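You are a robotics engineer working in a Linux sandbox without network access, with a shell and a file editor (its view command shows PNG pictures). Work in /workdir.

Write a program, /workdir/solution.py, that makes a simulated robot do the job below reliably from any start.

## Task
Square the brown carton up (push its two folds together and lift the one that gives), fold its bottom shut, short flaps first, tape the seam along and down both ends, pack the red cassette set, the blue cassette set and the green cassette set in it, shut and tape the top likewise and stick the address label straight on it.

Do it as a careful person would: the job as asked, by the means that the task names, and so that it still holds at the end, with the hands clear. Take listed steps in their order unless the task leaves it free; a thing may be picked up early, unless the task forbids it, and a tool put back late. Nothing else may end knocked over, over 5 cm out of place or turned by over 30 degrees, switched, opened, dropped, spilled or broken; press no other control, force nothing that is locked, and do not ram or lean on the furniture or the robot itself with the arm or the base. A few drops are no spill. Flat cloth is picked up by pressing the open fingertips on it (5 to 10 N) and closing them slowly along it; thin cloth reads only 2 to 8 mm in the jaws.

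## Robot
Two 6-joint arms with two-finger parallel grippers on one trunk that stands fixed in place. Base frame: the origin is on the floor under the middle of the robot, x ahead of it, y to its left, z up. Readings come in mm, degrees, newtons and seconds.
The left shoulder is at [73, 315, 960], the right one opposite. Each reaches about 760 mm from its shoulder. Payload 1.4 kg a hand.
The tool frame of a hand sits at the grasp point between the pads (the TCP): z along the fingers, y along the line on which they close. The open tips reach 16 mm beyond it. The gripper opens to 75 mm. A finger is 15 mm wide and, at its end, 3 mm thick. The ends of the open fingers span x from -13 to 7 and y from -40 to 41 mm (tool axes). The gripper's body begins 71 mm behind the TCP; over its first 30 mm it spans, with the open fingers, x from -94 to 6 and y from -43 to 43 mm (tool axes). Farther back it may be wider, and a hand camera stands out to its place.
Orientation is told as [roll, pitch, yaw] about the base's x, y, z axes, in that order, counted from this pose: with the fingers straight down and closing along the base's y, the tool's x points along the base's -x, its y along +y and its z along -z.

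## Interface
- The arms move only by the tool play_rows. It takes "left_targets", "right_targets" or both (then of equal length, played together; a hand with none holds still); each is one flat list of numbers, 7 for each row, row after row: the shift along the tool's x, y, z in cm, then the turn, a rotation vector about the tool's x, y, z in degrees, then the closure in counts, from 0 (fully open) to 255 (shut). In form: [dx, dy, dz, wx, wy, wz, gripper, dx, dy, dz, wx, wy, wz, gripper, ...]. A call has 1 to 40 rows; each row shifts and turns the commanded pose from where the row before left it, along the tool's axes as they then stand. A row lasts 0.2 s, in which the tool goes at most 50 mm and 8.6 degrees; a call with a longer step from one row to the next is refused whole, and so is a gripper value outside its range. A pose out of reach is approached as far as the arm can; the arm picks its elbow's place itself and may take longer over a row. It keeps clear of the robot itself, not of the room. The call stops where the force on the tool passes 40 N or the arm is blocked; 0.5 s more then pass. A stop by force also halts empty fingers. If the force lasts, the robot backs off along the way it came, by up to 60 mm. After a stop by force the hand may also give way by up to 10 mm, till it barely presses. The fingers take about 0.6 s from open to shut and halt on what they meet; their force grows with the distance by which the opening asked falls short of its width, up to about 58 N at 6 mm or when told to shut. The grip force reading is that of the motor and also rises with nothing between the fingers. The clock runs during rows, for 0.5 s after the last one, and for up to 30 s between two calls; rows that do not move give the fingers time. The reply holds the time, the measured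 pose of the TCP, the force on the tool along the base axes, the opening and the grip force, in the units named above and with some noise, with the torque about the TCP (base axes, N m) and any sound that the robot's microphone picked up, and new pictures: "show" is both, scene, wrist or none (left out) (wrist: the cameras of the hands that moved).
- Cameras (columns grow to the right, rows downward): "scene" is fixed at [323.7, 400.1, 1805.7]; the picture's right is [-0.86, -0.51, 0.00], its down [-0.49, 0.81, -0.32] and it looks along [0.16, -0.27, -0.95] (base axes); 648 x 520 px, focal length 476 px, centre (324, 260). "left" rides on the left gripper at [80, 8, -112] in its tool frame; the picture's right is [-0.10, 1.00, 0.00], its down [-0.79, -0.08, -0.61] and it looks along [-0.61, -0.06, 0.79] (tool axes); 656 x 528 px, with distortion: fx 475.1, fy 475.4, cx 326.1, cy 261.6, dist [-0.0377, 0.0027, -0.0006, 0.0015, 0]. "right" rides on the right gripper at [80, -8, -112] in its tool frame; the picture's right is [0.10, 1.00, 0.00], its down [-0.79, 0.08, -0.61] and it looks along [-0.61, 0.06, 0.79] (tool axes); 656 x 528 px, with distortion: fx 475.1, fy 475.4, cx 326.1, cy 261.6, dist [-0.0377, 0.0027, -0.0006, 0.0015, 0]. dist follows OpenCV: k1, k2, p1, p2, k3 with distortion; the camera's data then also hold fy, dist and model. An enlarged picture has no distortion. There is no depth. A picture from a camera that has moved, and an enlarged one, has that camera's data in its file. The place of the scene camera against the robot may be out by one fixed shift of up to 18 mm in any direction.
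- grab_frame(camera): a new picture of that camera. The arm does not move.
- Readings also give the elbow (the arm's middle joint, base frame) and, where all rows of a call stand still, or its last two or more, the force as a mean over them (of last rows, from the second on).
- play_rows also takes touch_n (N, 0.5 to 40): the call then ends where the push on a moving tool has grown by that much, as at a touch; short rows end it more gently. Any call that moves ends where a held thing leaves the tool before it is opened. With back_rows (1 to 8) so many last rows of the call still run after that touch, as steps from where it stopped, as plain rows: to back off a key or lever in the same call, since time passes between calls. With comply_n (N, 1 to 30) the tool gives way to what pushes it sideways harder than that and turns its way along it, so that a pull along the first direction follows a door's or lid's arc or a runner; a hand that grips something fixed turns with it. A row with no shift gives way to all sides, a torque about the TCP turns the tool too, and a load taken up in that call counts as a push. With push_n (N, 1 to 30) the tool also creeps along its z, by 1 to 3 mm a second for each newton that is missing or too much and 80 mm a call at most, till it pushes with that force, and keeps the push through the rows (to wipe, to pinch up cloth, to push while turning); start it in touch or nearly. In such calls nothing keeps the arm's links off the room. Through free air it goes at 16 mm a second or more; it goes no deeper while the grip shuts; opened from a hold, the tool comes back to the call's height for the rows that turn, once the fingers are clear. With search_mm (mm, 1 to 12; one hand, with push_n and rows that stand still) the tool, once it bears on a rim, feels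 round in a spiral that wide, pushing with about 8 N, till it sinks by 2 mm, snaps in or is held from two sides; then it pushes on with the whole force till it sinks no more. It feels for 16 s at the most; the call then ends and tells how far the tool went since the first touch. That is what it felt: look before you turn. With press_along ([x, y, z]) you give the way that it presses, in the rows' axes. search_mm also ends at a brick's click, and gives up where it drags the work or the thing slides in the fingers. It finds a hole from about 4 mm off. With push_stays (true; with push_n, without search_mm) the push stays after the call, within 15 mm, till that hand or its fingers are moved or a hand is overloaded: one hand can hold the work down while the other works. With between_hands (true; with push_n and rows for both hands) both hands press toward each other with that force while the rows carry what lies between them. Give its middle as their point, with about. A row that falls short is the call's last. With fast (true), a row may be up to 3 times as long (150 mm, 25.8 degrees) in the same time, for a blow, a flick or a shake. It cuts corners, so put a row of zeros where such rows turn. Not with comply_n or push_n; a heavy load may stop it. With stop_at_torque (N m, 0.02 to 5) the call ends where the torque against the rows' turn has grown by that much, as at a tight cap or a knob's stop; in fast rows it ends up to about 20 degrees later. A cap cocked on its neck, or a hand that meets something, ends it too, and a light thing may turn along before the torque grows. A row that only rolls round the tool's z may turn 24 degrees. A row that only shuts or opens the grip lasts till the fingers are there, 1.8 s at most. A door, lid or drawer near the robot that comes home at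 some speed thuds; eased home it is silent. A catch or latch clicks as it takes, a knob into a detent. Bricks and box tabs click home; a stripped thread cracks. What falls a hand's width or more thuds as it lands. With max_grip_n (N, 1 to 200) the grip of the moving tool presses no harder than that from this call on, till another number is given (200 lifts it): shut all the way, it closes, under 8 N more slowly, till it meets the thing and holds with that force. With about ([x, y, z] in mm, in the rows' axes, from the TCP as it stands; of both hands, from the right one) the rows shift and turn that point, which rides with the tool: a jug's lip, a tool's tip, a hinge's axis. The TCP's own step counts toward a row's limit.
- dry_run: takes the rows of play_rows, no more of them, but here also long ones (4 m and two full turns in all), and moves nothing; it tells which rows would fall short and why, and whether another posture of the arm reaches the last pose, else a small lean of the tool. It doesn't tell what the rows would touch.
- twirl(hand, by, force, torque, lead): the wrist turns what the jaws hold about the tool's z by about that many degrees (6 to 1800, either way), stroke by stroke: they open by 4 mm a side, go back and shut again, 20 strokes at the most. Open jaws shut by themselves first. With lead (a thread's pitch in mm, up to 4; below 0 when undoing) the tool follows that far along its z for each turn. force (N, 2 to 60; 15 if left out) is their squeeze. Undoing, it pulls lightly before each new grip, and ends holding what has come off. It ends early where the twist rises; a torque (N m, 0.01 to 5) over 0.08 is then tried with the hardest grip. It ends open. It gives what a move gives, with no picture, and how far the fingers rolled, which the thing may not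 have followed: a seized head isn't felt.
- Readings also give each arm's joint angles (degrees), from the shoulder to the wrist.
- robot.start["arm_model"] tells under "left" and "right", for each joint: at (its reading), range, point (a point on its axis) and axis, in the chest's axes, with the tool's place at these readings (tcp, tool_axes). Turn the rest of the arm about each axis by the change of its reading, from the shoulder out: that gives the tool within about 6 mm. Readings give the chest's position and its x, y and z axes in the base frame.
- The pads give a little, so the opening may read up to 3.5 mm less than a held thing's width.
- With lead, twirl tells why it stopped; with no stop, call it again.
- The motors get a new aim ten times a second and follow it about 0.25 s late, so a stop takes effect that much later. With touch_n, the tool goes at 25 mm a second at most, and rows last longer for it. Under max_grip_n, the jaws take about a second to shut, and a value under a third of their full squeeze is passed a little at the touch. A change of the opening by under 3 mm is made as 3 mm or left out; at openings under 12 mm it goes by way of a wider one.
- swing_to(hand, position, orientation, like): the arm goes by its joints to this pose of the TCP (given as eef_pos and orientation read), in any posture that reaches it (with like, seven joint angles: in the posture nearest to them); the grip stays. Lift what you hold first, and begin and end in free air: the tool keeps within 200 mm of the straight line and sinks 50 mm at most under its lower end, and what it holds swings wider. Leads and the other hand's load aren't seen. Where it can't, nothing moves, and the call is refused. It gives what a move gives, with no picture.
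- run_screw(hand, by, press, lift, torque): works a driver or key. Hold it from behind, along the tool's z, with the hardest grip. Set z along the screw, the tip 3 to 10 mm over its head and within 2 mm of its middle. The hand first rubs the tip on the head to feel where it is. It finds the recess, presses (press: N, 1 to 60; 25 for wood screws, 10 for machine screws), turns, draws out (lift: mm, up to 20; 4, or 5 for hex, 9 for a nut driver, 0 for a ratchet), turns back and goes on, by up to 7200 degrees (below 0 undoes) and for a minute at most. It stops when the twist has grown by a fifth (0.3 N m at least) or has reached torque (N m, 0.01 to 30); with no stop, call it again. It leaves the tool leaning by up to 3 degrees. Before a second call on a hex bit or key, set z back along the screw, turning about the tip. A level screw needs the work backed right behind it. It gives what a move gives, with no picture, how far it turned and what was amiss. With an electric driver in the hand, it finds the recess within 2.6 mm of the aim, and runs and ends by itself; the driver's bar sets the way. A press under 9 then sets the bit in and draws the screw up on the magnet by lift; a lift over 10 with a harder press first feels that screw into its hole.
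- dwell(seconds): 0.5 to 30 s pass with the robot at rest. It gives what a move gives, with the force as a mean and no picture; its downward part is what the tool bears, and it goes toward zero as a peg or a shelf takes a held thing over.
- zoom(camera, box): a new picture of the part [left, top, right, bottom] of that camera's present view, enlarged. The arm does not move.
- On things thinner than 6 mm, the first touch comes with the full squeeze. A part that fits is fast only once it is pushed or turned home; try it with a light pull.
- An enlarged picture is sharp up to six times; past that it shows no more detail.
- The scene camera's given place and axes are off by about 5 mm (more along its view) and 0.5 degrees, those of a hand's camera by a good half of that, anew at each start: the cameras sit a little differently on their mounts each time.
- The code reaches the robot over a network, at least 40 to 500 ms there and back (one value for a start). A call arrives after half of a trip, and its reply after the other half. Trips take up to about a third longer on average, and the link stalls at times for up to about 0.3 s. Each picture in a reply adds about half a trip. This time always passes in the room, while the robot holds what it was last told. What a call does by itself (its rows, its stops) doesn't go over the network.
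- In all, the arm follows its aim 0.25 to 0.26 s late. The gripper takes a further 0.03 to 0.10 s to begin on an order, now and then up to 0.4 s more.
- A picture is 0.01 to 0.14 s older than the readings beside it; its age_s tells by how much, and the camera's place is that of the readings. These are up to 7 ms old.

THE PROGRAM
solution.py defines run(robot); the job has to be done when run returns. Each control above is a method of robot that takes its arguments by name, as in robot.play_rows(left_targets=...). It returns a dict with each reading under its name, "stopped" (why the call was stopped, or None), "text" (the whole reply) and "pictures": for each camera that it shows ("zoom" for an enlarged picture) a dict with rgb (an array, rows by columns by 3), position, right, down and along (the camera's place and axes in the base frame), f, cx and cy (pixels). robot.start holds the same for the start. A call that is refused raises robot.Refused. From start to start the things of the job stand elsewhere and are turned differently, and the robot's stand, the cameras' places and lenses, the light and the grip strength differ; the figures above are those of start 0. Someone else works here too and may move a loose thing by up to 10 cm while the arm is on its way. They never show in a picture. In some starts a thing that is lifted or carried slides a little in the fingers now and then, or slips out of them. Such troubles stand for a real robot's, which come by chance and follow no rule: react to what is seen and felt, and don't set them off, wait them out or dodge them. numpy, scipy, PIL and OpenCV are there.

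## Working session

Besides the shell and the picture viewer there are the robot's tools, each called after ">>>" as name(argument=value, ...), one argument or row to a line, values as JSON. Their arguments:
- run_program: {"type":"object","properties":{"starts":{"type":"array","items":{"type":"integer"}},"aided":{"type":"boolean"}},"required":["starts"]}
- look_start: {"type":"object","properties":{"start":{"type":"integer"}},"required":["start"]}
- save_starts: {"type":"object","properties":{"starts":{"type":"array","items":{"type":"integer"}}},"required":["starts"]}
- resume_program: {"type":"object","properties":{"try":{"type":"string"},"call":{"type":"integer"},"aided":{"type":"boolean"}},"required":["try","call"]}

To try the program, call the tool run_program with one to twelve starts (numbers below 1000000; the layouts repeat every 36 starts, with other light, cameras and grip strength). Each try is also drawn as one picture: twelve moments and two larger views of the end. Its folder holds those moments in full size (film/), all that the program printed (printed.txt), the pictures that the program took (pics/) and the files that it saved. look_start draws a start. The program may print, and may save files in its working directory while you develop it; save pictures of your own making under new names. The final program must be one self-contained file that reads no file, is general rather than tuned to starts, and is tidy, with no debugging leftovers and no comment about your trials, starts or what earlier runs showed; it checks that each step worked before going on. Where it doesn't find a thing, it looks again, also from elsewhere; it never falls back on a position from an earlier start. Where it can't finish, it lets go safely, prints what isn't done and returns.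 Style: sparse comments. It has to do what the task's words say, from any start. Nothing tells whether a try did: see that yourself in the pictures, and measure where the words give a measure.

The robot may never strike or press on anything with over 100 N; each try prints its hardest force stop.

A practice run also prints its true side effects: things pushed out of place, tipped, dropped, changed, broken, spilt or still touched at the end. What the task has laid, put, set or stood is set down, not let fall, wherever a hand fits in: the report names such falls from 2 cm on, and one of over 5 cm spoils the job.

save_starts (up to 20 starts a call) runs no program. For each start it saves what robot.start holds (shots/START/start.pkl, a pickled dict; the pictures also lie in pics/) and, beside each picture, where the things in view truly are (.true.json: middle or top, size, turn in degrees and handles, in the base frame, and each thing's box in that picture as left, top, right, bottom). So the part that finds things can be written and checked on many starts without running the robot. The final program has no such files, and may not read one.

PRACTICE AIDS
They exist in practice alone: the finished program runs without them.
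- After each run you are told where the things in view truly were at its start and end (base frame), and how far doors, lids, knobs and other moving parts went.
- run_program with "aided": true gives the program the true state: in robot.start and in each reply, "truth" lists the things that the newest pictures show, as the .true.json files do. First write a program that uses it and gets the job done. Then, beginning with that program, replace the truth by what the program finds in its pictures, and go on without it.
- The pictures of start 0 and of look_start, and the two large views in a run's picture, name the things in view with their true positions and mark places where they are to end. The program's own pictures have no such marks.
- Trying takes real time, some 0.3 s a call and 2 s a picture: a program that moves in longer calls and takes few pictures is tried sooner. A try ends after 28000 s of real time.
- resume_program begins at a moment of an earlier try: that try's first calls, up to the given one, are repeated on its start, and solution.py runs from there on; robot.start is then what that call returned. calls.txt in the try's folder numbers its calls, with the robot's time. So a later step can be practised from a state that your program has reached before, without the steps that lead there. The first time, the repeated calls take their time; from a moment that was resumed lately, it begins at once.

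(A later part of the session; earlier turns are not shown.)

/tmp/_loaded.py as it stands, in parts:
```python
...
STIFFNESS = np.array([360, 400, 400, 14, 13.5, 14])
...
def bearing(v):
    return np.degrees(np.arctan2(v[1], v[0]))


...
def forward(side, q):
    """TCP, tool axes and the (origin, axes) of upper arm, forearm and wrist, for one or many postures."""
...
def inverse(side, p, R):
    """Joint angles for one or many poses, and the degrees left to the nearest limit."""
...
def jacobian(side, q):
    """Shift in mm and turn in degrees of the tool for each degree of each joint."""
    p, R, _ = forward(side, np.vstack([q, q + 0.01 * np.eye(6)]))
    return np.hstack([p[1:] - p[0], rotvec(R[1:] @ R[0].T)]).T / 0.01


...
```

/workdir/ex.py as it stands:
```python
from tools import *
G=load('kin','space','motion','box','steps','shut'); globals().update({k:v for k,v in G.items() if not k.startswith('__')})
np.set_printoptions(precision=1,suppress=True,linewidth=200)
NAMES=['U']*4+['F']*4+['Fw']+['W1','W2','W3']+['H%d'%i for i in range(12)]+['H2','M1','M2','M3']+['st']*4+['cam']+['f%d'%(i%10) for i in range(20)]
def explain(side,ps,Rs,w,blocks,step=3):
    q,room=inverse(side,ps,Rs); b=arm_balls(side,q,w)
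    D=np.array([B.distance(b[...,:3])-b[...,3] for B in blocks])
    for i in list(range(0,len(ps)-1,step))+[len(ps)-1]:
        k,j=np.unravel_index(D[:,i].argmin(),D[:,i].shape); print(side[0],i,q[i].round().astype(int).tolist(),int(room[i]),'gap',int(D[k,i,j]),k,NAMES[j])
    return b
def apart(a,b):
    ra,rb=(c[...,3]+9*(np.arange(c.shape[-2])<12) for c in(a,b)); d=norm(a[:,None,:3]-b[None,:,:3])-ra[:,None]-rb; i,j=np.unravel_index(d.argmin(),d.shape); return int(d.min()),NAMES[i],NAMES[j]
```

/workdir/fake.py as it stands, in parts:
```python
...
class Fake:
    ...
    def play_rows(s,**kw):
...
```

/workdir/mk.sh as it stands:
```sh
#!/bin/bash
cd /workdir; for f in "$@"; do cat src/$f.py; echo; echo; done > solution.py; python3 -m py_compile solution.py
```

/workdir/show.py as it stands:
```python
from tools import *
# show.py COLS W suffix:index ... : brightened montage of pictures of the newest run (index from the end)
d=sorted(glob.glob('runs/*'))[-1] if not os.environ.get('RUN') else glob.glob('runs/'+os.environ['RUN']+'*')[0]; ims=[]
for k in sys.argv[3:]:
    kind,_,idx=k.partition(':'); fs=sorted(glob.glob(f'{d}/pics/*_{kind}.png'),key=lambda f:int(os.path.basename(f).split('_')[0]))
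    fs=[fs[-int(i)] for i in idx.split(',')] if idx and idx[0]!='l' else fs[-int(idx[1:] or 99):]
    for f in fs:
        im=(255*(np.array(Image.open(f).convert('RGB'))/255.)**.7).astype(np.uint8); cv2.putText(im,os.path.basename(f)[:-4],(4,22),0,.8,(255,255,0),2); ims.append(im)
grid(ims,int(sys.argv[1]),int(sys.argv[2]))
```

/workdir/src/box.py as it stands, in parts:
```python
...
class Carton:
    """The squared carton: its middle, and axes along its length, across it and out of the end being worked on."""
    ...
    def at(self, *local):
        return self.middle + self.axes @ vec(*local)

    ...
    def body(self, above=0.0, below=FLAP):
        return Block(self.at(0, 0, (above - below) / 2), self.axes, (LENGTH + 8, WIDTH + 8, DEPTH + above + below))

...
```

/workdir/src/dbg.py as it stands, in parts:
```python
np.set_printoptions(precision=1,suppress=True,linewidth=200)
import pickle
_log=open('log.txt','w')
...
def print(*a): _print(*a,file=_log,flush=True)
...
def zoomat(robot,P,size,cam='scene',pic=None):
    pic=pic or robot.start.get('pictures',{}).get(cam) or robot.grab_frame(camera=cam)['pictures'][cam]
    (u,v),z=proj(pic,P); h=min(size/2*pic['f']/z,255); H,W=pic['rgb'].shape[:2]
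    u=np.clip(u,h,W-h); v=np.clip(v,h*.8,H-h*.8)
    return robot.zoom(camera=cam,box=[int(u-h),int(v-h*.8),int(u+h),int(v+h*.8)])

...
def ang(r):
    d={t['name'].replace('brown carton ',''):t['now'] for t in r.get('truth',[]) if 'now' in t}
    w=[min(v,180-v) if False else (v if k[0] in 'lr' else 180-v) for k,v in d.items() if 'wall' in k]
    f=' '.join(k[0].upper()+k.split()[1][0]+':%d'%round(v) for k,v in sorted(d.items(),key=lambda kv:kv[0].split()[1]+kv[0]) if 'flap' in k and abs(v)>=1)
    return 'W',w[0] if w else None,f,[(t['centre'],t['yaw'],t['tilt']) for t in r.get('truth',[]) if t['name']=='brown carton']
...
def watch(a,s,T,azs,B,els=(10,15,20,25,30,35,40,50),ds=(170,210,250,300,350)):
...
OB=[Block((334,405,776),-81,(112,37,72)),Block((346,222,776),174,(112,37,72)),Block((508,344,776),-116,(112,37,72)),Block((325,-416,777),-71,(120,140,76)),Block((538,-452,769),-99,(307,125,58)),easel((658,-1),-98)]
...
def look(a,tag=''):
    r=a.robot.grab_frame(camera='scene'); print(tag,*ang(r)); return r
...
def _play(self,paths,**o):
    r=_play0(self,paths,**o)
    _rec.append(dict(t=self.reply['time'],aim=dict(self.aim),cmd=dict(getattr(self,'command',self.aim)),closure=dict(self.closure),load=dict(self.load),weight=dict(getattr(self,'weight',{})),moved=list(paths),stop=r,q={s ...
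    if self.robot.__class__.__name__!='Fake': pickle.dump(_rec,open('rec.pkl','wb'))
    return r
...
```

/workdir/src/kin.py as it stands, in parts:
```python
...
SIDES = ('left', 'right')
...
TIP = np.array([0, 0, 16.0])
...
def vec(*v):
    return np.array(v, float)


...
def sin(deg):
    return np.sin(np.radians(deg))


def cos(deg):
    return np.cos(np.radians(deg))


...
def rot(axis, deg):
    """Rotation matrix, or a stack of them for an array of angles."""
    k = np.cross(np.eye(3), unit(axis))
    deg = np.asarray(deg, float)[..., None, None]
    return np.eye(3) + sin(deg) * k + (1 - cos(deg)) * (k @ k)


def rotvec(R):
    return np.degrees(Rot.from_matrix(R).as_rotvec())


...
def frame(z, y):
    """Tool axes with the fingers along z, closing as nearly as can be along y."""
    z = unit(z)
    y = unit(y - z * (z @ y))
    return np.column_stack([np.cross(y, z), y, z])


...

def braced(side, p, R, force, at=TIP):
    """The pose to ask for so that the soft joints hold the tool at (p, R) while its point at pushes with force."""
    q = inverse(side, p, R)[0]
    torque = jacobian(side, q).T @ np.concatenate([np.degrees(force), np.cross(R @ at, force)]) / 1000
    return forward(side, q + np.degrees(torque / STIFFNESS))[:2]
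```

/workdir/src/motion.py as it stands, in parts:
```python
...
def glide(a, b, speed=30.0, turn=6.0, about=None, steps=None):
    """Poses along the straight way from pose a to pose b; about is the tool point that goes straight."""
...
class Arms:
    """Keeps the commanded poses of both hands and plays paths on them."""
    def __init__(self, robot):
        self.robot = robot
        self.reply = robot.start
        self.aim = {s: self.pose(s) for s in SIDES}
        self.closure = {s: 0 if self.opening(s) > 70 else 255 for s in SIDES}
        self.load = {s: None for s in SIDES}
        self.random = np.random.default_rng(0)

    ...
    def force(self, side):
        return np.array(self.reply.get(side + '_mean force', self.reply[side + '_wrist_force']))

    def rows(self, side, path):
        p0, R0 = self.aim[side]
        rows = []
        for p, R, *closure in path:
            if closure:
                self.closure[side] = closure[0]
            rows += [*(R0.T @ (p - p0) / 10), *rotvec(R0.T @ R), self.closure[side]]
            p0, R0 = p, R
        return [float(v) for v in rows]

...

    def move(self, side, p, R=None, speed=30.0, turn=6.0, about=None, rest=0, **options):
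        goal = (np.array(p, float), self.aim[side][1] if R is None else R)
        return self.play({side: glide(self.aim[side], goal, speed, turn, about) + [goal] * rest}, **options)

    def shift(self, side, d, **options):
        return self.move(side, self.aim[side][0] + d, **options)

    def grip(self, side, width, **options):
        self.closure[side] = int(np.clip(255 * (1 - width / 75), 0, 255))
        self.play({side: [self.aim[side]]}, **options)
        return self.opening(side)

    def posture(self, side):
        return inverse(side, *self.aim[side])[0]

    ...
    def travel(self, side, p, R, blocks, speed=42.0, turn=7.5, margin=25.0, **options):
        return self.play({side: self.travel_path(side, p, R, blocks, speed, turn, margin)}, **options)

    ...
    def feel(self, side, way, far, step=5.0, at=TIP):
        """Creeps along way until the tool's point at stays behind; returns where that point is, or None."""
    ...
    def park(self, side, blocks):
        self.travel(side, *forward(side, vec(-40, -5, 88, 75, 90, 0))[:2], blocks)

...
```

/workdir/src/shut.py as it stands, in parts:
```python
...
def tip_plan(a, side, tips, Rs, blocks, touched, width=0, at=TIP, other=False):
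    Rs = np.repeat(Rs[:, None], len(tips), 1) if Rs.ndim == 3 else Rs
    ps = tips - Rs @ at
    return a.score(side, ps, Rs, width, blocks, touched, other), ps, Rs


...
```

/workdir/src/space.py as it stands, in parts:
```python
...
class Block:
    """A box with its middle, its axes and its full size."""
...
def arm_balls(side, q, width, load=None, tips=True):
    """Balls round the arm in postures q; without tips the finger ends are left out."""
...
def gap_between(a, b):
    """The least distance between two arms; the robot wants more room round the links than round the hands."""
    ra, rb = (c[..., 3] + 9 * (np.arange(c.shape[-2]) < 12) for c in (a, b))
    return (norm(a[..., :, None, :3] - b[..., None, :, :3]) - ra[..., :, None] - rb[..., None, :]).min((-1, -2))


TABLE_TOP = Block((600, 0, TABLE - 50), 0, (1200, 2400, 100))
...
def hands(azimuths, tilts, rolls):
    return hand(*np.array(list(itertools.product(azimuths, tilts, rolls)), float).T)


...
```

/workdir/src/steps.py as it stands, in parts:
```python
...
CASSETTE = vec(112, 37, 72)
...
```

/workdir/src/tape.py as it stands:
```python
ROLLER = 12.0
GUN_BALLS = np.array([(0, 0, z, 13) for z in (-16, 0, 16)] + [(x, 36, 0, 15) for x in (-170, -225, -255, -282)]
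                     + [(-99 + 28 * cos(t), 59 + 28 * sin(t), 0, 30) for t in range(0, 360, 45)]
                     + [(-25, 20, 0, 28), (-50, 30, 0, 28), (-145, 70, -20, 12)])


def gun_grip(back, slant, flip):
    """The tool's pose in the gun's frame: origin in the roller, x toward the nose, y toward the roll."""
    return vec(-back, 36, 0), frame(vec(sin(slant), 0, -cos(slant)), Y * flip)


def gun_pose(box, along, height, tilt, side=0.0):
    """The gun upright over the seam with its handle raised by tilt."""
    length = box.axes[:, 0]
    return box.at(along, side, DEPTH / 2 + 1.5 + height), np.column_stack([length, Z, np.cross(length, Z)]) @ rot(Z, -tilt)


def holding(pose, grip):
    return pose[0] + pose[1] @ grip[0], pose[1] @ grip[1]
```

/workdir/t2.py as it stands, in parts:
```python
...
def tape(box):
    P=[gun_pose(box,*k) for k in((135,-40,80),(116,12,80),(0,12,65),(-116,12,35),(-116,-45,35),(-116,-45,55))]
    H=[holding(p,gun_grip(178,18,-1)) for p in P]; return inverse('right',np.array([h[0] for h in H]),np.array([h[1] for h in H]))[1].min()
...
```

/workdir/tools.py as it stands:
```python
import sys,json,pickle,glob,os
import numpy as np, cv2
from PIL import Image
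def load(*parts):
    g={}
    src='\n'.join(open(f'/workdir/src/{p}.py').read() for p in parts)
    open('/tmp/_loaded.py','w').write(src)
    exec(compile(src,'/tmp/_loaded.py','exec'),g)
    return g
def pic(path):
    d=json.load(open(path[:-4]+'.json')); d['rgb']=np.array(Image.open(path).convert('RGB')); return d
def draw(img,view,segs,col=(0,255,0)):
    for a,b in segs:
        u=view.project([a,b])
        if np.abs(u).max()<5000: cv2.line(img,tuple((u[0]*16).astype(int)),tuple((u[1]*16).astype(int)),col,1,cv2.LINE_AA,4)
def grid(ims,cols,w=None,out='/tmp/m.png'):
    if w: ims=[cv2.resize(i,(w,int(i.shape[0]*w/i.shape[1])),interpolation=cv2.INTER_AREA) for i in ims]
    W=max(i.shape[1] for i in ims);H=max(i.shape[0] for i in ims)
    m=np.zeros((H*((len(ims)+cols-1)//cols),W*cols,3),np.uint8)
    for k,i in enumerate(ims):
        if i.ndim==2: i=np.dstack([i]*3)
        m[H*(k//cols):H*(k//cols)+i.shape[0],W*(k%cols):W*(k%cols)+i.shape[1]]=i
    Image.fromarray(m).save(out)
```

```bash
cd /workdir; cat > t4.py <<'E'
from ex import *
exec(open('/workdir/src/tape.py').read())
rec=pickle.load(open('runs/047_start13/rec.pkl','rb'))
np.set_printoptions(precision=2)
D={'left':[],'right':[]}
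for r0,r in zip(rec,rec[1:]):
    s=r['moved'][0]
    if r0['moved']==[s] and np.allclose(r0['aim'][s][0],r['aim'][s][0]):
        qc=inverse(s,*r['aim'][s])[0]; qm=inverse(s,*r['pose'][s])[0]
        D[s].append((qc,qm-qc,r['q'][s]-qm,r['F'][s],r['T'][s],r['aim'][s],r['pose'][s]))
for qc,dq,d2,F,T,aim,pose in D['right']: print('R',qc.round(),dq,np.array(F),T,pose[0]-aim[0])
for qc,dq,d2,F,T,aim,pose in D['left'][:14]: print('L',qc.round(),dq,d2.round(1),pose[0]-aim[0])
def gravcols(s,q,c):
    p,R,_=forward(s,q); J=jacobian(s,q)
    return [J.T@np.concatenate([np.degrees(-Z),0*Z])/1000]+[J.T@np.concatenate([0*Z,np.cross(R@e,-Z)])/1000 for e in np.eye(3)]
for s in('left','right'):
    A=np.array([np.array(gravcols(s,d[0],0)).T for d in D[s]]); y=np.array([d[1] for d in D[s]])
    M=np.degrees(A/STIFFNESS[:,None]).reshape(-1,4); w=np.linalg.lstsq(M,y.ravel(),rcond=None)[0]
    print(s,'W',w[0],'com',w[1:]/w[0],'rms before',y.std(0),'mean',y.mean(0),'after',(y.ravel()-M@w).reshape(-1,6).std(0),(y.ravel()-M@w).reshape(-1,6).mean(0))
E
python3 t4.py; grep gun runs/047_start13/log.txt | head
```

```text
R [ 12.  25.  53.  34.  55. -24.] [-0.16  1.22 -0.73  4.7   0.51  0.27] [ 1.79  0.45 -3.61] [0.05, 0.06, -0.03] [ -4.17  -3.65 -21.35]
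R [ 28.   5.  83.  19.  74. -31.] [-0.06  1.14 -1.44  5.98 -0.64  1.77] [ 1.54  0.61 -2.86] [0.14, 0.13, 0.01] [ -7.8   -1.43 -20.74]
R [ 49.  -4. 100.   8.  97. -40.] [-0.23  0.89 -0.97  5.4  -1.43  2.47] [ 0.76  1.01 -3.07] [0.12, 0.18, 0.01] [ -5.65  -0.96 -21.  ]
R [ 69.  -2. 109.  -5. 120. -50.] [-0.26  0.26 -0.86  5.03 -1.91  2.9 ] [ 0.17  0.1  -3.06] [0.16, 0.26, -0.01] [ -3.72   0.07 -14.69]
R [ 77.   3. 104.  -4. 129. -48.] [-0.29  0.29 -0.59  3.77 -2.09  2.35] [-0.32 -1.19 -4.68] [0.17, 0.23, 0.03] [ -2.5    1.57 -11.79]
R [ 76.   2.  99.   4. 125. -38.] [-0.32  0.73 -0.91  3.95 -1.57  2.29] [-0.1  -0.24 -5.13] [0.15, 0.18, -0.02] [ -1.9    0.52 -13.22]
R [ 83.   8. 109. -17. 136. -58.] [-0.2  -0.05 -0.67  4.41 -1.82  3.53] [ 0.13 -0.59 -3.78] [0.16, 0.24, 0.02] [ -2.19   1.43 -10.35]
R [ 69.  -0.  96.  11. 116. -29.] [-0.19  0.95 -1.05  4.   -1.03  1.8 ] [ 0.2   0.29 -5.01] [0.22, 0.15, -0.03] [ -2.4   -0.45 -13.96]
R [ 66.  -1.  94.  13. 112. -30.] [-0.05  0.93 -0.9   4.   -0.72  2.46] [-0.25  0.36 -5.18] [0.17, 0.19, 0.0] [ -3.47  -0.41 -15.36]
R [ 38.   0.  88.  18.  83. -28.] [-0.19  0.6  -0.56  4.41 -0.42  1.16] [-1.29 -0.7  -5.63] [0.13, 0.09, -0.05] [ -5.18  -3.54 -17.34]
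R [ 29.   3.  93.   8.  78. -44.] [-0.09  0.73 -0.99  5.79 -0.39  2.02] [-0.57 -0.32 -4.15] [0.15, 0.18, 0.02] [ -6.88  -2.14 -21.6 ]
R [ 12.  25.  53.  34.  55. -24.] [ 0.19  1.85 -2.94  5.16  1.18  0.42] [-2.18 -0.61 -5.58] [0.06, 0.04, -0.04] [ -2.17  -1.45 -13.35]
R [ -3.  55.  43.  84. 108. -83.] [ 0.15  0.77 -1.36 -1.04 -2.83  0.2 ] [-2.99  0.12 -4.81] [0.29, -0.06, 0.0] [ 8.38  8.2  -5.  ]
R [ -3.  55.  56.  71. 108. -83.] [ 0.02  0.99 -0.69  0.83 -2.74 -0.07] [ 3.11 -0.03 -4.32] [0.31, 0.03, -0.02] [-1.72  7.3  -9.  ]
L [-25.  13.  92.  48. 102.  38.] [ 2.65  3.07 -5.61  3.48  3.65 -1.01] [ 0.   0.1 -0.1  0.1 -0.   0.1] [12.06 -3.36  7.07]
L [ 38.   0. 104.  35. 136. -44.] [-0.3   3.89 -2.48  1.07 -0.76 -2.01] [ 0.   0.   0.1 -0.1 -0.   0. ] [ 10.48  -6.25 -10.7 ]
L [  8.  -5.  91.  47.  75. -65.] [ 2.17  4.89 -4.66  2.6   2.76 -0.82] [-0.   0.  -0.1  0.1 -0.  -0.1] [12.87 -9.03 -7.58]
L [ 49. -35. 141.   4. 147.  60.] [-1.84  3.61 -2.09  0.83 -2.91 -2.67] [ 0.  -0.1 -0.   0.  -0.   0. ] [ 9.78 -4.78 -8.34]
L [-30. -54. 143.  30.  73.   4.] [ 5.7   4.95 -3.95 -0.05  6.08 -0.86] [-0.1  0.1 -0.1  0.1 -0.1 -0.1] [14.03  0.19  8.12]
L [  2.   4. 110.  11.  53. -14.] [ 1.4   3.75 -4.91  5.74  2.32 -2.54] [-0.   0.  -0.  -0.  -0.1  0. ] [  6.74  -3.84 -10.75]
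L [ 12. -21. 116.  64.  67. -62.] [ 1.27  5.15 -4.65  2.77  1.92 -0.48] [-0.  -0.   0.  -0.1 -0.  -0.1] [ 9.19 -1.73  1.14]
L [ -6.  18.  78.  28.  99. -77.] [ 1.92  4.9  -7.22  4.56  1.77 -1.74] [ 0.   0.1  0.  -0.   0.1  0. ] [ 16.41 -11.93  -2.73]
L [-12.  30.  72.  63.  76.  32.] [ 1.69  4.69 -7.6   4.73  3.62 -0.76] [-0.  -0.   0.   0.   0.1  0.1] [ 9.23 -0.62 -3.12]
L [-28. -11. 125.  17.  83.  64.] [ 3.05  2.82 -4.65  3.2   3.53 -1.82] [-0.  -0.1 -0.  -0.   0.1  0. ] [12.38 -5.18  3.  ]
L [ 29. -18. 125.  52. 121. -41.] [-0.61  3.97 -3.22  1.32  0.07 -2.01] [ 0. -0.  0. -0. -0.  0.] [10.26 -1.37  1.42]
L [  7.  10.  95.  -2.  86. -27.] [ 1.59  3.83 -4.15  3.55  1.39 -2.64] [-0.  0.  0.  0. -0.  0.] [ 10.64 -10.95 -13.81]
L [-30.   6. 106.  55.  57. -61.] [ 2.58  2.36 -4.91  2.97  4.    0.57] [ 0.   0.  -0.1  0.   0.   0. ] [9.36 0.52 6.  ]
L [-15. -49. 141.  30.  29. -50.] [ 3.46  5.14 -4.44  3.72  4.13 -2.73] [-0.  -0.  -0.1  0.1  0.   0. ] [ 9.43 -2.08 -1.11]
left W -6.928756037608519 com [ -47.72   55.9  -370.39] rms before [2.3  1.01 1.35 2.15 2.67 1.67] mean [ 1.53  3.97 -4.18  2.07  1.85 -1.82] after [2.3  0.98 1.34 2.59 1.93 1.81] [ 1.53  4.08 -4.    0.36  1.35 -1.22]
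right W 3.0450329649871426 com [133.14 -49.75 254.77] rms before [0.15 0.45 0.58 1.85 1.11 1.08] mean [-0.12  0.81 -1.05  4.03 -1.14  1.68] after [0.15 0.43 0.59 0.73 0.66 0.51] [-0.12  0.54 -1.29  0.05 -0.13  0.24]
   red tape gun {'centre': [590.0, -124.0, 1116.0], 'yaw': -91.0, 'tilt': 84}
   red tape gun {'centre': [508.0, -64.0, 1118.0], 'yaw': -56.0, 'tilt': 83}
   red tape gun {'centre': [434.0, -6.0, 1110.0], 'yaw': -46.0, 'tilt': 82}
   red tape gun {'centre': [367.0, 53.0, 1100.0], 'yaw': -37.0, 'tilt': 85}
   red tape gun {'centre': [324.0, 88.0, 1104.0], 'yaw': -36.0, 'tilt': 86}
   red tape gun {'centre': [321.0, 86.0, 1105.0], 'yaw': -38.0, 'tilt': 86}
   red tape gun {'centre': [299.0, 108.0, 1080.0], 'yaw': -35.0, 'tilt': 86}
   red tape gun {'centre': [339.0, 70.0, 1111.0], 'yaw': -40.0, 'tilt': 86}
   red tape gun {'centre': [357.0, 56.0, 1119.0], 'yaw': -41.0, 'tilt': 86}
   red tape gun {'centre': [466.0, -32.0, 1120.0], 'yaw': -47.0, 'tilt': 86}
```

```bash
cd /workdir; python3 - <<'E'
s=open('src/kin.py').read()
i=s.index('def braced(')
s=s[:i]+'''def yielding(side, q, force, at):
    """By how many degrees the soft joints give way when the tool's point at pushes with force."""
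    torque = jacobian(side, q).T @ np.concatenate([np.degrees(force), np.cross(forward(side, q)[1] @ at, force)]) / 1000
    return np.degrees(torque / STIFFNESS)


def braced(side, p, R, force, at=TIP):
    """The pose to ask for so that the soft joints hold the tool at (p, R) while its point at pushes with force."""
    q = inverse(side, p, R)[0]
    return forward(side, q + yielding(side, q, force, at))[:2]
'''
open('src/kin.py','w').write(s)
s=open('src/motion.py').read()
s=s.replace("""        self.closure = {s: 0 if""","""        self.command = dict(self.aim)
        self.trim = {s: np.zeros(6) for s in SIDES}
        self.weight = {s: None for s in SIDES}
        self.closure = {s: 0 if""")
a=s.index('    def rows(');b=s.index('    def move(')
s=s[:a]+'''    def borne(self, side, p, R, *closure):
        """The pose to ask for so that the hand with its load comes to (p, R)."""
        if self.weight[side] is None and not self.trim[side].any():
            return p, R, *closure
        q = inverse(side, p, R)[0]
        sag = 0 if self.weight[side] is None else yielding(side, q, *self.weight[side])
        return *forward(side, q + sag + self.trim[side])[:2], *closure

    def rows(self, side, path):
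        p0, R0 = self.command[side]
        rows = []
        for p, R, *closure in path:
            if closure:
                self.closure[side] = closure[0]
            rows += [*(R0.T @ (p - p0) / 10), *rotvec(R0.T @ R), self.closure[side]]
            p0, R0 = p, R
        return [float(v) for v in rows]

    def refine(self, paths):
        """Splits the steps that are too long for one row."""
        fine, last = {s: [] for s in paths}, dict(self.command)
        for row in zip(*paths.values()):
            steps = max(len(glide(last[s], pose, 48, 8.3)) for s, pose in zip(paths, row))
            for s, pose in zip(paths, row):
                fine[s] += glide(last[s], pose, steps=steps)[:-1] + [pose]
                last[s] = pose
        return fine

    def play(self, paths, **options):
        """Plays {side: poses} together; returns why it stopped early, or None."""
        count = max(len(p) for p in paths.values())
        paths = {s: list(p) + [p[-1] if p else self.aim[s]] * (count - len(p)) for s, p in paths.items()}
        fine = self.refine({s: [self.borne(s, *pose) for pose in p] for s, p in paths.items()})
        for first in range(0, len(next(iter(fine.values()))), 40):
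            part = {s: p[first:first + 40] for s, p in fine.items()}
            targets = {s + '_targets': self.rows(s, p) for s, p in part.items()}
            self.reply = self.robot.play_rows(**targets, **options)
            stopped = self.reply['stopped'] or ('out of reach' in self.reply['text'] and 'out of reach')
            for s, p in part.items():
                self.command[s] = self.pose(s) if stopped else p[-1][:2]
                self.aim[s] = self.pose(s) if stopped else paths[s][-1][:2]
            if stopped:
                print('STOP', self.reply['time'], self.reply['text'][-300:].replace('\\n', ' '))
                return stopped
        return None

    def level(self, side):
        """In free air: trims the joints until they read as they are meant to."""
        for _ in range(2):
            self.trim[side] = self.trim[side] + self.posture(side) - inverse(side, *self.pose(side))[0]
            self.play({side: [self.aim[side]] * 2})

'''+s[b:]
open('src/motion.py','w').write(s)
s=open('src/tape.py').read()
s+='''

def take_up_gun(a, grip):
    a.load['right'] = np.column_stack([(GUN_BALLS[:, :3] - grip[0]) @ grip[1], GUN_BALLS[:, 3]])
    a.weight['right'] = Z * 4.5, (vec(-120, 38, -3) - grip[0]) @ grip[1]
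'''
open('src/tape.py','w').write(s)
s=open('src/dbg.py').read()
s=s.replace("weight=dict(getattr(self,'weight',{}))","weight=dict(self.weight),trim=dict(self.trim)")
s+='''
def restore(a):
    if 'RES' not in globals(): return
    r=pickle.loads(RES)
    if a.robot.__class__.__name__=='Fake':
        for s in SIDES:
            a.robot.P[s]=r['cmd'][s]; a.robot.r[s+'_eef_pos']=list(r['pose'][s][0]); a.robot.r[s+'_orientation']=list(to_rpy(r['pose'][s][1])); a.robot.r[s+'_opening']=75*(1-r['closure'][s]/255)
    a.aim,a.command,a.closure,a.load,a.weight,a.trim=(r[k] for k in('aim','cmd','closure','load','weight','trim'))
    return r.get('memo')
MEMO={}
def gun_now(a,g):
    p,R=a.pose('right'); G=R@g[1].T; return p-G@g[0],G
def gun_true(a,g):
    t=[t for t in a.reply.get('truth',[]) if t['name']=='red tape gun']
    p,G=gun_now(a,g)
    return np.array(t[0]['centre'])+G@vec(142,-51,0) if t else p
def gst(a,box,g,tag=''):
    p,G=gun_now(a,g); L=box.axes.T@G; loc=lambda p:((p-box.middle)@box.axes-vec(0,0,49.5)).round().astype(int).tolist()
    print(tag,'roller',loc(p),'true',loc(gun_true(a,g)),'tilt',round(float(np.degrees(np.arctan2(-L[2,0],L[0,0])))),'axis',L[:,2].round(2).tolist(),'F',a.force('right')@box.axes,'L',a.force('left')@box.axes,a.reply['stopped'] or '')
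    print('    ',*ang(a.reply),[x for x in a.reply.get('truth',[]) if 'tape' in x['name'] and 'gun' not in x['name']])
    s=[l for l in a.reply['text'].split('\\n') if 'sound' in l.lower() or 'hear' in l.lower()]
    if s: print('    ',s)
'''
s=s.replace("moved=list(paths)","memo=copy.deepcopy(MEMO),moved=list(paths)").replace("import pickle","import pickle,copy")
open('src/dbg.py','w').write(s)
E
cat > res.py <<'E'
# res.py RUN CALL : writes src/res.py with the Arms state at that call
import sys,glob,pickle
d=glob.glob('/workdir/runs/'+sys.argv[1]+'*')[0]; calls={int(l.split()[0]):float(l.split()[1]) for l in open(d+'/calls.txt') if l[0].isdigit()}
n=int(sys.argv[2]) if len(sys.argv)>2 else max(calls); rec=pickle.load(open(d+'/rec.pkl','rb'))
r=[r for r in rec if r['t']<=calls[n]+0.35][-1]; print(d,'call',n,calls[n],'rec',r['t'])
open('/workdir/src/res.py','w').write('RES=%r\n'%pickle.dumps(r))
E
cat > src/x6.py <<'E'
def run(robot):
    a=Arms(robot); B=[OB[0],Block((419,514,776),90,CASSETTE),Block((496,496,776),90,CASSETTE)]+[OB[3],OB[5]]+[TABLE_TOP]
    box=Carton((478,-28.5,859),-37)
    length, across = box.axes[:, 0], box.axes[:, 1]
    g=gun_grip(178,18,-1)
    HL=frame(length*sin(35)-Z*cos(35),across)
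    gun=(vec(538,-452,919)+rot(Z,-99)@vec(142,-51,0),rot(Z,-99))
    if robot.__class__.__name__=='Fake':
        a.travel('left',box.at(-20,0,52)-HL@TIP,HL,B)
        a.travel('right',*holding(gun,g),B); a.reply['right_opening']=22
    a.aim['right']=a.command['right']=holding(gun,g)
    a.closure['left']=0; a.closure['right']=255
    a.shift('left',Z*5,speed=4)
    take_up_gun(a,g); at=-g[0]@g[1]; off=np.zeros(3)
    def hp(k,f=(0,0)):
        p,R=holding(gun_pose(box,*k),g); return braced('right',p+off,R,length*f[0]+Z*f[1],at)
    a.travel('right',*hp((135,40,80)),B+[box.body()],show='scene'); gst(a,box,g,'above')
    a.level('right'); a.move('right',*hp((135,0,80)),speed=15,rest=2,show='scene'); gst(a,box,g,'trim'); print(a.trim)
    off=gun_now(a,g)[0]-gun_true(a,g); print('off',off@box.axes); MEMO['off']=off
    a.move('right',*hp((130,-40,80)),speed=15,rest=2,show='both'); gst(a,box,g,'beside')
    for k,f in(((116,-40,80),(0,0)),((116,-40,80),(-4,0)),((116,-25,80),(-4,2)),((116,-10,80),(-4,3)),((116,0,80),(-4,3)),((113,8,78),(-4,0)),((104,12,75),(-3,-4)),((88,12,70),(-3,-5))):
        a.move('right',*hp(k,f),speed=5,rest=1,show='scene'); gst(a,box,g,k); 
        if k[1] in(-25,0,12): robot.grab_frame(camera='left')
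    zoomat(robot,box.at(100,0,30),300)
E
./mk.sh kin space motion box steps shut tape dbg x6 && PARK=1 python3 fake.py 13
```

```text
(no output)
```

>>> resume_program(
  try="045_start13",
  call=164,
  aided=true,
)

```text
start 13: the program ran to its end; ended at 335 s after 19 calls; force stops 0; side effects: post carton back bottom is still touched; post carton front bottom is still touched; post gun is still touched; picture: runs/048_start13/film.png
truly, at the start (base frame, mm): brown carton middle [487.0, 71.0, 742.0], turned -88.0 degrees; cassette set middle [334.0, 405.0, 776.0], turned -81.0 degrees; brown carton inside top [444.0, 70.0, 813.0], turned -88.0 degrees; cassette set middle [346.0, 212.0, 776.0], turned 174.0 degrees; cassette set middle [508.0, 344.0, 776.0], turned -116.0 degrees; address label middle [305.0, -424.0, 815.0], turned -71.0 degrees; brown carton back bottom flap middle [408.0, -72.0, 751.0], turned to 0.0 degrees (shut 90.0, open 0.0); brown carton front bottom flap middle [403.0, 68.0, 742.0], turned to 0.0 degrees (shut 90.0, open 0.0); brown carton left bottom flap middle [406.0, 98.0, 748.0], turned to 0.0 degrees (shut 90.0, open 0.0); brown carton back wall middle [492.0, -68.0, 751.0], turned to 178.0 degrees (shut 90.0, open 0.0); brown carton left wall middle [485.0, 102.0, 748.0], turned to 2.0 degrees (shut 90.0, open 0.0); brown carton back top flap middle [576.0, -65.0, 751.0], turned to 0.0 degrees (shut 90.0, open 0.0); brown carton front top flap middle [570.0, 75.0, 742.0], turned to 0.0 degrees (shut 90.0, open 0.0); brown carton left top flap middle [565.0, 105.0, 748.0], turned to 0.0 degrees (shut 90.0, open 0.0); label feeder middle [330.0, -416.0, 777.0], turned -71.0 degrees
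truly, at the end (base frame, mm): brown carton middle [435.0, -86.0, 859.0], turned -37.0 degrees; cassette set middle [334.0, 405.0, 776.0], turned -81.0 degrees; brown carton inside top [478.0, -29.0, 901.0], turned -37.0 degrees; cassette set middle [419.0, 514.0, 776.0], turned -90.0 degrees; cassette set middle [496.0, 496.0, 776.0], turned -91.0 degrees; address label middle [305.0, -424.0, 815.0], turned -71.0 degrees; brown carton back bottom flap middle [499.0, 0.0, 907.0], turned to 90.3 degrees (shut 90.0, open 0.0); brown carton left bottom flap middle [426.0, 12.0, 903.0], turned to 90.0 degrees (shut 90.0, open 0.0); brown carton front bottom flap middle [456.0, -58.0, 907.0], turned to 90.3 degrees (shut 90.0, open 0.0); red tape gun middle [537.0, -75.0, 1070.0], turned -42.0 degrees; brown carton back wall middle [521.0, 29.0, 859.0], turned to 89.6 degrees (shut 90.0, open 0.0); brown carton right bottom flap middle [530.0, -69.0, 903.0], turned to 90.0 degrees (shut 90.0, open 0.0); brown carton left wall middle [397.0, 33.0, 859.0], turned to 90.4 degrees (shut 90.0, open 0.0); brown carton right wall middle [559.0, -91.0, 859.0], turned to 90.4 degrees (shut 90.0, open 0.0); brown carton left top flap middle [397.0, 33.0, 779.0], turned to 0.0 degrees (shut 90.0, open 0.0); leaflet middle [754.0, -14.0, 873.0], turned -98.0 degrees
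truly, parts that move: brown carton back bottom flap turns from 90 (shut) to 0 (open) degrees: 0 at the start, 0 to 90.3 on the way, 90.3 at the end; brown carton front bottom flap turns from 90 (shut) to 0 (open) degrees: 0 at the start, 0 to 90.3 on the way, 90.3 at the end; brown carton left bottom flap turns from 90 (shut) to 0 (open) degrees: 0 at the start, 0 to 90 on the way, 90 at the end; brown carton back wall turns from 90 (shut) to 0 (open) degrees: 178 at the start, 89.6 to 178 on the way, 89.6 at the end; brown carton left wall turns from 90 (shut) to 0 (open) degrees: 2 at the start, 2 to 90.4 on the way, 90.4 at the end; brown carton back top flap turns from 90 (shut) to 0 (open) degrees: 0 at the start, 0 to 0 on the way, 0 at the end; brown carton front top flap turns from 90 (shut) to 0 (open) degrees: 0 at the start, 0 to 0 on the way, 0 at the end; brown carton left top flap turns from 90 (shut) to 0 (open) degrees: 0 at the start, 0 to 0 on the way, 0 at the end
```

```bash
cd /workdir; grep -v "^     W" runs/048_start13/log.txt | cut -c1-200; grep "^     W" runs/048_start13/log.txt | tail -1; python3 show.py 3 600 zoom:1 left:3,1
```

```text
above roller [133, -2, 36] true [138, -3, 17] tilt 81 axis [-0.0, -1.0, 0.01] F [ 0.8  0.2 -3.6] L [-5.6  1.9 24.6] 
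trim roller [133, -1, 1] true [138, -1, -18] tilt 80 axis [0.0, -1.0, -0.0] F [ 1.5  1.9 -3.6] L [-5.3  1.9 24.5] 
{'left': array([0., 0., 0., 0., 0., 0.]), 'right': array([-0.1, -0.9,  1.3, -1.6, -0.3, -0.2])}
off [-4.5  0.  19.3]
beside roller [123, 0, -20] true [129, -1, -38] tilt 80 axis [0.01, -1.0, -0.01] F [ 1.7  1.7 -3.8] L [-5.   2.3 24.4] 
(116, -40, 80) roller [114, 1, -18] true [121, -1, -36] tilt 79 axis [0.0, -1.0, -0.01] F [ 2.3  0.8 -3.2] L [-5.1  2.4 23.9] 
(116, -40, 80) roller [111, 1, -18] true [120, -1, -37] tilt 80 axis [0.01, -1.0, -0.01] F [ 5.   1.8 -3.1] L [-5.7  2.4 24.7] 
     ['heard: rip']
(116, -25, 80) roller [112, 6, 1] true [120, 4, -18] tilt 79 axis [0.02, -1.0, -0.02] F [ 2.2 -0.1 -5.3] L [-5.3  2.6 24.4] 
(116, -10, 80) roller [108, 10, 20] true [116, 9, 2] tilt 80 axis [0.03, -1.0, -0.04] F [ 2.8 -0.1 -3.3] L [-6.3  2.7 23.9] 
(116, 0, 80) roller [86, 10, 28] true [93, 8, 11] tilt 83 axis [0.05, -1.0, -0.04] F [-0.3 -1.  -4.7] L [-4.4  3.  24. ] 
(113, 8, 78) roller [72, 2, 28] true [79, 1, 11] tilt 84 axis [0.06, -1.0, -0.01] F [ 1.2  1.2 -2.7] L [-5.4  2.  24.5] 
(104, 12, 75) roller [67, -2, 27] true [73, -3, 11] tilt 80 axis [0.04, -1.0, 0.0] F [0.1 1.5 0.8] L [-4.8  2.2 23.9] 
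     ['heard: snap, rip']
(88, 12, 70) roller [57, -1, 28] true [65, -2, 11] tilt 74 axis [0.04, -1.0, 0.0] F [1.7 0.7 1.4] L [-6.1  2.4 24.6] 
     ['heard: rip']
     W 90.4 Bb:90 Fb:90 Lb:90 Rb:90 [] []
```

View /tmp/m.png

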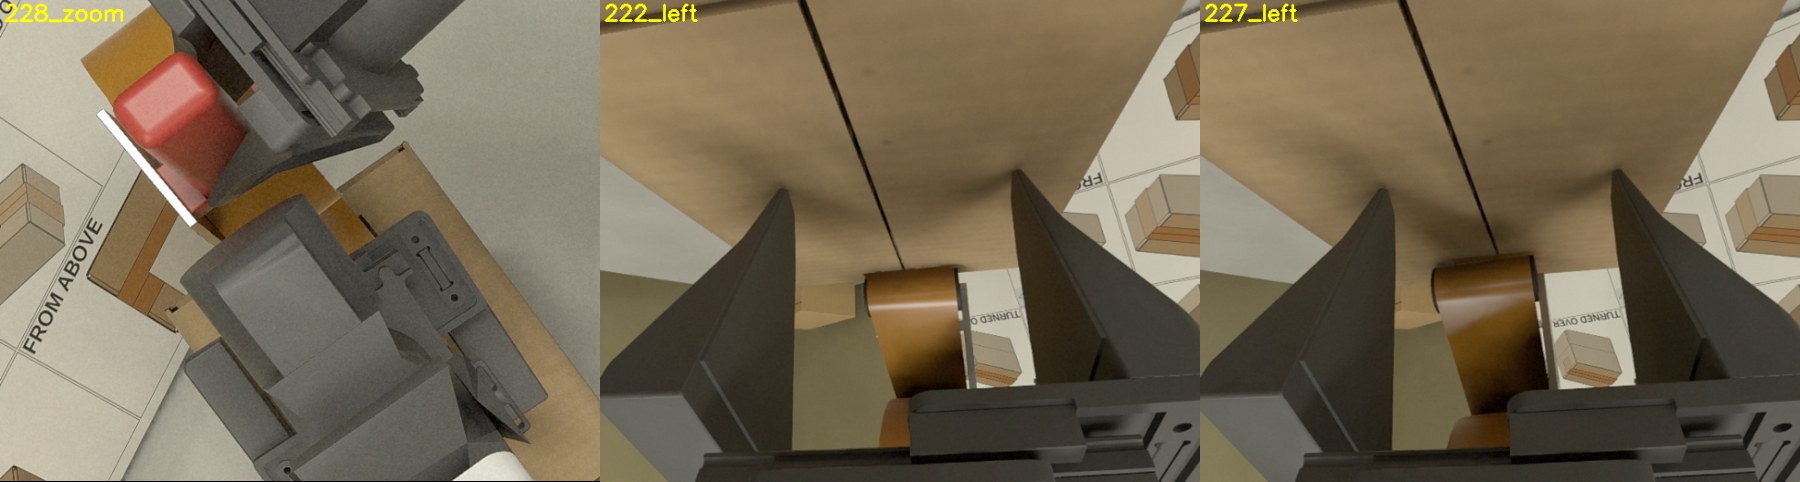

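```bash
cd /workdir; python3 res.py 048; cat > src/x6.py <<'E'
def run(robot):
    a=Arms(robot); memo=restore(a); off=memo['off']; MEMO.update(memo)
    B=[OB[0],Block((419,514,776),90,CASSETTE),Block((496,496,776),90,CASSETTE)]+[OB[3],OB[5]]+[TABLE_TOP]
    box=Carton((478,-28.5,859),-37)
    length, across = box.axes[:, 0], box.axes[:, 1]
    g=gun_grip(178,18,-1); at=-g[0]@g[1]
    def hp(k,f=(0,0)):
        p,R=holding(gun_pose(box,*k),g); return braced('right',p+off,R,length*f[0]+Z*f[1],at)
    K=[((60,12,62),(-2,-5)),((20,12,55),(-2,-5)),((-20,12,48),(-2,-5)),((-60,12,40),(-2,-5)),((-90,12,35),(-2,-4)),((-104,12,35),(-1,-2)),((-113,8,35),(0,-1)),((-116,0,35),(2,-1)),((-116,-20,35),(4,-2)),((-116,-45,35),(4,-2)),((-116,-45,45),(4,-2)),((-116,-45,55),(4,-3)),((-116,-52,62),(3,-4))]
    rb=arm_balls('right',inverse('right',*map(np.array,zip(*[hp(k) for k,_ in K])))[0],22,a.load['right'])
    Rs=hands(bearing(-across)+np.arange(-60,61,15),(30,40,50,60),range(-180,180,30)); best=None
    for x in(-20,20,60):
        tips=np.array([box.at(x,56,h) for h in(90,51)]); sc,ps,RR=tip_plan(a,'left',tips,Rs,B,[box.body()],0)
        top=np.argsort(-sc)[:60]; lb=arm_balls('left',inverse('left',ps[top,1],Rs[top])[0],0)
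        ap=np.array([gap_between(b,rb).min() for b in lb]); tot=np.minimum(sc[top],ap-5); i=tot.argmax(); print(x,tot[i],sc[top[i]],ap[i],Rs[top[i]][:,2],Rs[top[i]][:,0])
        if best is None or tot[i]>best[0]: best=tot[i],tips,Rs[top[i]]
    _,tips,R=best
    a.shift('left',Z*12,speed=4); a.shift('left',Z*30-length*40,show='both'); gst(a,box,g,'left off')
    a.command['left']=a.aim['left']
    a.grip('left',0); a.travel('left',tips[0]-R@TIP,R,B+[box.body()]); a.level('left')
    a.move('left',tips[1]+Z*12-R@TIP); t=a.feel('left',-Z,30,step=4); print('touch',(t-box.middle)@box.axes)
    a.move('left',*braced('left',t+Z-R@TIP,R,-Z*12),speed=5,show='both'); gst(a,box,g,'held')
    for k,f in K:
        a.move('right',*hp(k,f),speed=8,turn=3,about=at,show='scene'); gst(a,box,g,k)
    a.move('right',*hp((-135,-30,55)),speed=8,about=at,show='scene'); gst(a,box,g,'away')
    a.move('right',*hp((-135,80,55)),speed=15,about=at,show='scene'); gst(a,box,g,'up')
    a.shift('left',Z*60+across*30)
    gun=(vec(538,-452,919)+rot(Z,-99)@vec(142,-51,0),rot(Z,-99))
    a.travel('right',*holding(gun,g),B+[box.body()]); a.park('left',B+[box.body()]); look(a)
    zoomat(robot,box.at(0,0,30),350)
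    watch(a,'left',box.at(-104,0,20),(-37,-60,-90),B+[box.body()],els=(20,30,40,50))
E
./mk.sh kin space motion box steps shut tape dbg res x6 && python3 fake.py 13; head -4 log.txt; grep watch log.txt
```

```text
/workdir/runs/048_start13 call 183 334.8 rec 334.5
-20 15.0 15.0 27.385997011894716 [ 0.3 -0.8 -0.5] [-0.6  0.2 -0.8]
20 15.0 15.0 21.273575309165494 [ 0.3 -0.8 -0.5] [-0.6  0.2 -0.8]
60 11.929798634068561 14.443251060908466 16.92979863406856 [ 0.1 -0.9 -0.5] [-0.8 -0.4  0.4]
left off roller [57, -1, 28] true [57, -1, 28] tilt 74 axis [0.04, -1.0, 0.0] F [-0.5  0.2  0.4] L [ 0.7 -0.1 -0.2] 
watch (-37, 20, 170, 8)
```

>>> resume_program(
  try="048_start13",
  call=183,
  aided=true,
)

```text
start 13: the program ran to its end; ended at 390 s after 33 calls; force stops 0; side effects: post gun is still touched; picture: runs/049_start13/film.png
truly, at the start (base frame, mm): brown carton middle [487.0, 71.0, 742.0], turned -88.0 degrees; cassette set middle [334.0, 405.0, 776.0], turned -81.0 degrees; brown carton inside top [444.0, 70.0, 813.0], turned -88.0 degrees; cassette set middle [346.0, 212.0, 776.0], turned 174.0 degrees; cassette set middle [508.0, 344.0, 776.0], turned -116.0 degrees; address label middle [305.0, -424.0, 815.0], turned -71.0 degrees; brown carton back bottom flap middle [408.0, -72.0, 751.0], turned to 0.0 degrees (shut 90.0, open 0.0); brown carton front bottom flap middle [403.0, 68.0, 742.0], turned to 0.0 degrees (shut 90.0, open 0.0); brown carton left bottom flap middle [406.0, 98.0, 748.0], turned to 0.0 degrees (shut 90.0, open 0.0); brown carton back wall middle [492.0, -68.0, 751.0], turned to 178.0 degrees (shut 90.0, open 0.0); brown carton left wall middle [485.0, 102.0, 748.0], turned to 2.0 degrees (shut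 90.0, open 0.0); brown carton back top flap middle [576.0, -65.0, 751.0], turned to 0.0 degrees (shut 90.0, open 0.0); brown carton front top flap middle [570.0, 75.0, 742.0], turned to 0.0 degrees (shut 90.0, open 0.0); brown carton left top flap middle [565.0, 105.0, 748.0], turned to 0.0 degrees (shut 90.0, open 0.0); label feeder middle [330.0, -416.0, 777.0], turned -71.0 degrees
truly, at the end (base frame, mm): brown carton middle [441.0, -80.0, 859.0], turned -41.0 degrees; cassette set middle [334.0, 405.0, 776.0], turned -81.0 degrees; brown carton inside top [488.0, -26.0, 901.0], turned -41.0 degrees; cassette set middle [419.0, 514.0, 776.0], turned -90.0 degrees; cassette set middle [496.0, 496.0, 776.0], turned -91.0 degrees; address label middle [305.0, -424.0, 815.0], turned -71.0 degrees; red tape gun middle [545.0, -453.0, 922.0], turned -98.0 degrees; brown carton left wall middle [412.0, 41.0, 859.0], turned to 90.4 degrees (shut 90.0, open 0.0); brown carton left bottom flap middle [439.0, 18.0, 903.0], turned to 90.0 degrees (shut 90.0, open 0.0); brown carton front bottom flap middle [465.0, -54.0, 907.0], turned to 90.3 degrees (shut 90.0, open 0.0); brown carton left top flap middle [412.0, 41.0, 779.0], turned to 0.0 degrees (shut 90.0, open 0.0); brown carton back bottom flap middle [511.0, 2.0, 907.0], turned to 90.3 degrees (shut 90.0, open 0.0); brown carton back wall middle [535.0, 28.0, 859.0], turned to 89.6 degrees (shut 90.0, open 0.0); brown carton front top flap middle [441.0, -80.0, 775.0], turned to -0.1 degrees (shut 90.0, open 0.0); brown carton right bottom flap middle [537.0, -70.0, 903.0], turned to 90.0 degrees (shut 90.0, open 0.0); brown carton back top flap middle [534.0, 28.0, 775.0], turned to 1.7 degrees (shut 90.0,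 open 0.0)
truly, parts that move: brown carton back bottom flap turns from 90 (shut) to 0 (open) degrees: 0 at the start, 0 to 90.3 on the way, 90.3 at the end; brown carton front bottom flap turns from 90 (shut) to 0 (open) degrees: 0 at the start, 0 to 90.3 on the way, 90.3 at the end; brown carton left bottom flap turns from 90 (shut) to 0 (open) degrees: 0 at the start, 0 to 90 on the way, 90 at the end; brown carton back wall turns from 90 (shut) to 0 (open) degrees: 178 at the start, 89.5 to 178 on the way, 89.6 at the end; brown carton left wall turns from 90 (shut) to 0 (open) degrees: 2 at the start, 2 to 90.4 on the way, 90.4 at the end; brown carton back top flap turns from 90 (shut) to 0 (open) degrees: 0 at the start, 0 to 1.7 on the way, 1.7 at the end; brown carton front top flap turns from 90 (shut) to 0 (open) degrees: 0 at the start, -0.1 to 0 on the way, -0.1 at the end; brown carton left top flap turns from 90 (shut) to 0 (open) degrees: 0 at the start, 0 to 0 on the way, 0 at the end
```

```bash
cd /workdir; grep -v "^     W" runs/049_start13/log.txt | tail -n +4| cut -c1-170; python3 show.py 3 600 zoom:1 left:1 scene:3
```

```text
left off roller [56, 0, 28] true [64, -2, 12] tilt 74 axis [0.04, -1.0, -0.0] F [1.8 1.3 2.9] L [ 1.4 -0.2 -0.4] 
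touch [-20.1  55.4  60.3]
held roller [56, 0, 28] true [64, -2, 11] tilt 74 axis [0.04, -1.0, -0.0] F [1.1 0.4 2.4] L [ 0.5 -0.5  8.4] 
(60, 12, 62) roller [40, 2, 28] true [50, 0, 11] tilt 65 axis [0.03, -1.0, -0.01] F [1.3 1.3 0.6] L [ 0.7 -1.   9.4] 
     ['heard: rip']
(20, 12, 55) roller [0, 2, 28] true [11, -1, 12] tilt 58 axis [0.02, -1.0, -0.01] F [ 1.1 -0.5 -0.6] L [ 1.3 -0.5  8. ] 
     ['heard: rip']
(-20, 12, 48) roller [-38, 3, 27] true [-25, -1, 11] tilt 51 axis [0.03, -1.0, -0.01] F [-0.2  0.8  0.4] L [1.8 0.4 8.4] 
(-60, 12, 40) roller [-80, 1, 24] true [-66, -2, 10] tilt 43 axis [0.03, -1.0, -0.01] F [ 1.  -0.3 -0.4] L [ 0.5 -0.6  8.9] 
(-90, 12, 35) roller [-111, 3, 22] true [-99, 0, 8] tilt 39 axis [0.03, -1.0, -0.01] F [ 0.   0.1 -2.3] L [ 0.7 -0.2  8. ] 
     ['heard: snap']
(-104, 12, 35) roller [-121, 2, 22] true [-107, 0, 8] tilt 38 axis [0.03, -1.0, -0.01] F [ 1.  -0.9 -4.5] L [ 1.7 -0.3  8.2] 
(-113, 8, 35) roller [-124, -1, 22] true [-110, -4, 9] tilt 37 axis [0.01, -1.0, -0.01] F [ 1.2 -2.1 -4.6] L [-0.6  1.2  8.2] 
(-116, 0, 35) roller [-117, -8, 19] true [-104, -10, 6] tilt 36 axis [-0.01, -1.0, 0.01] F [ 0.1  0.6 -3.2] L [ 0.2 -0.5  8.5] 
(-116, -20, 35) roller [-104, -9, 17] true [-92, -10, 7] tilt 32 axis [-0.03, -1.0, -0.01] F [-0.2 -0.9  0.8] L [ 0.1 -0.5  9. ] 
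(-116, -45, 35) roller [-91, -11, 13] true [-78, -13, 6] tilt 29 axis [-0.05, -1.0, -0.03] F [-0.6  0.2  6.6] L [ 1.7 -0.3  7.7] 
(-116, -45, 45) roller [-80, -8, 16] true [-68, -10, 7] tilt 37 axis [-0.05, -1.0, -0.04] F [-0.8 -0.6  4.9] L [ 0.7 -0.8  7.5] 
(-116, -45, 55) roller [-71, -1, 19] true [-59, -4, 9] tilt 46 axis [-0.06, -1.0, -0.06] F [-1.3  0.   7.5] L [0.8 0.3 8.6] 
(-116, -52, 62) roller [-66, 13, 21] true [-54, 10, 10] tilt 52 axis [-0.05, -0.99, -0.1] F [-1.3 -1.8  9.6] L [-0.3  0.3  8.3] 
     ['heard: rip']
away roller [-140, 5, -2] true [-127, 1, -19] tilt 56 axis [-0.0, -1.0, -0.03] F [ 0.7 -1.6 -4. ] L [ 0.4 -0.2  8.5] 
     ['heard: rip']
up roller [-142, 4, 104] true [-131, 0, 88] tilt 56 axis [0.0, -1.0, -0.03] F [ 0.5 -2.2 -5.2] L [ 0.4 -0.2  7.7] 
 W 90.4 Bb:90 Fb:90 Lb:90 Rb:90 [([441.0, -80.0, 859.0], -41.0, 90)]
watch (-37, 20, 170, 8)
```

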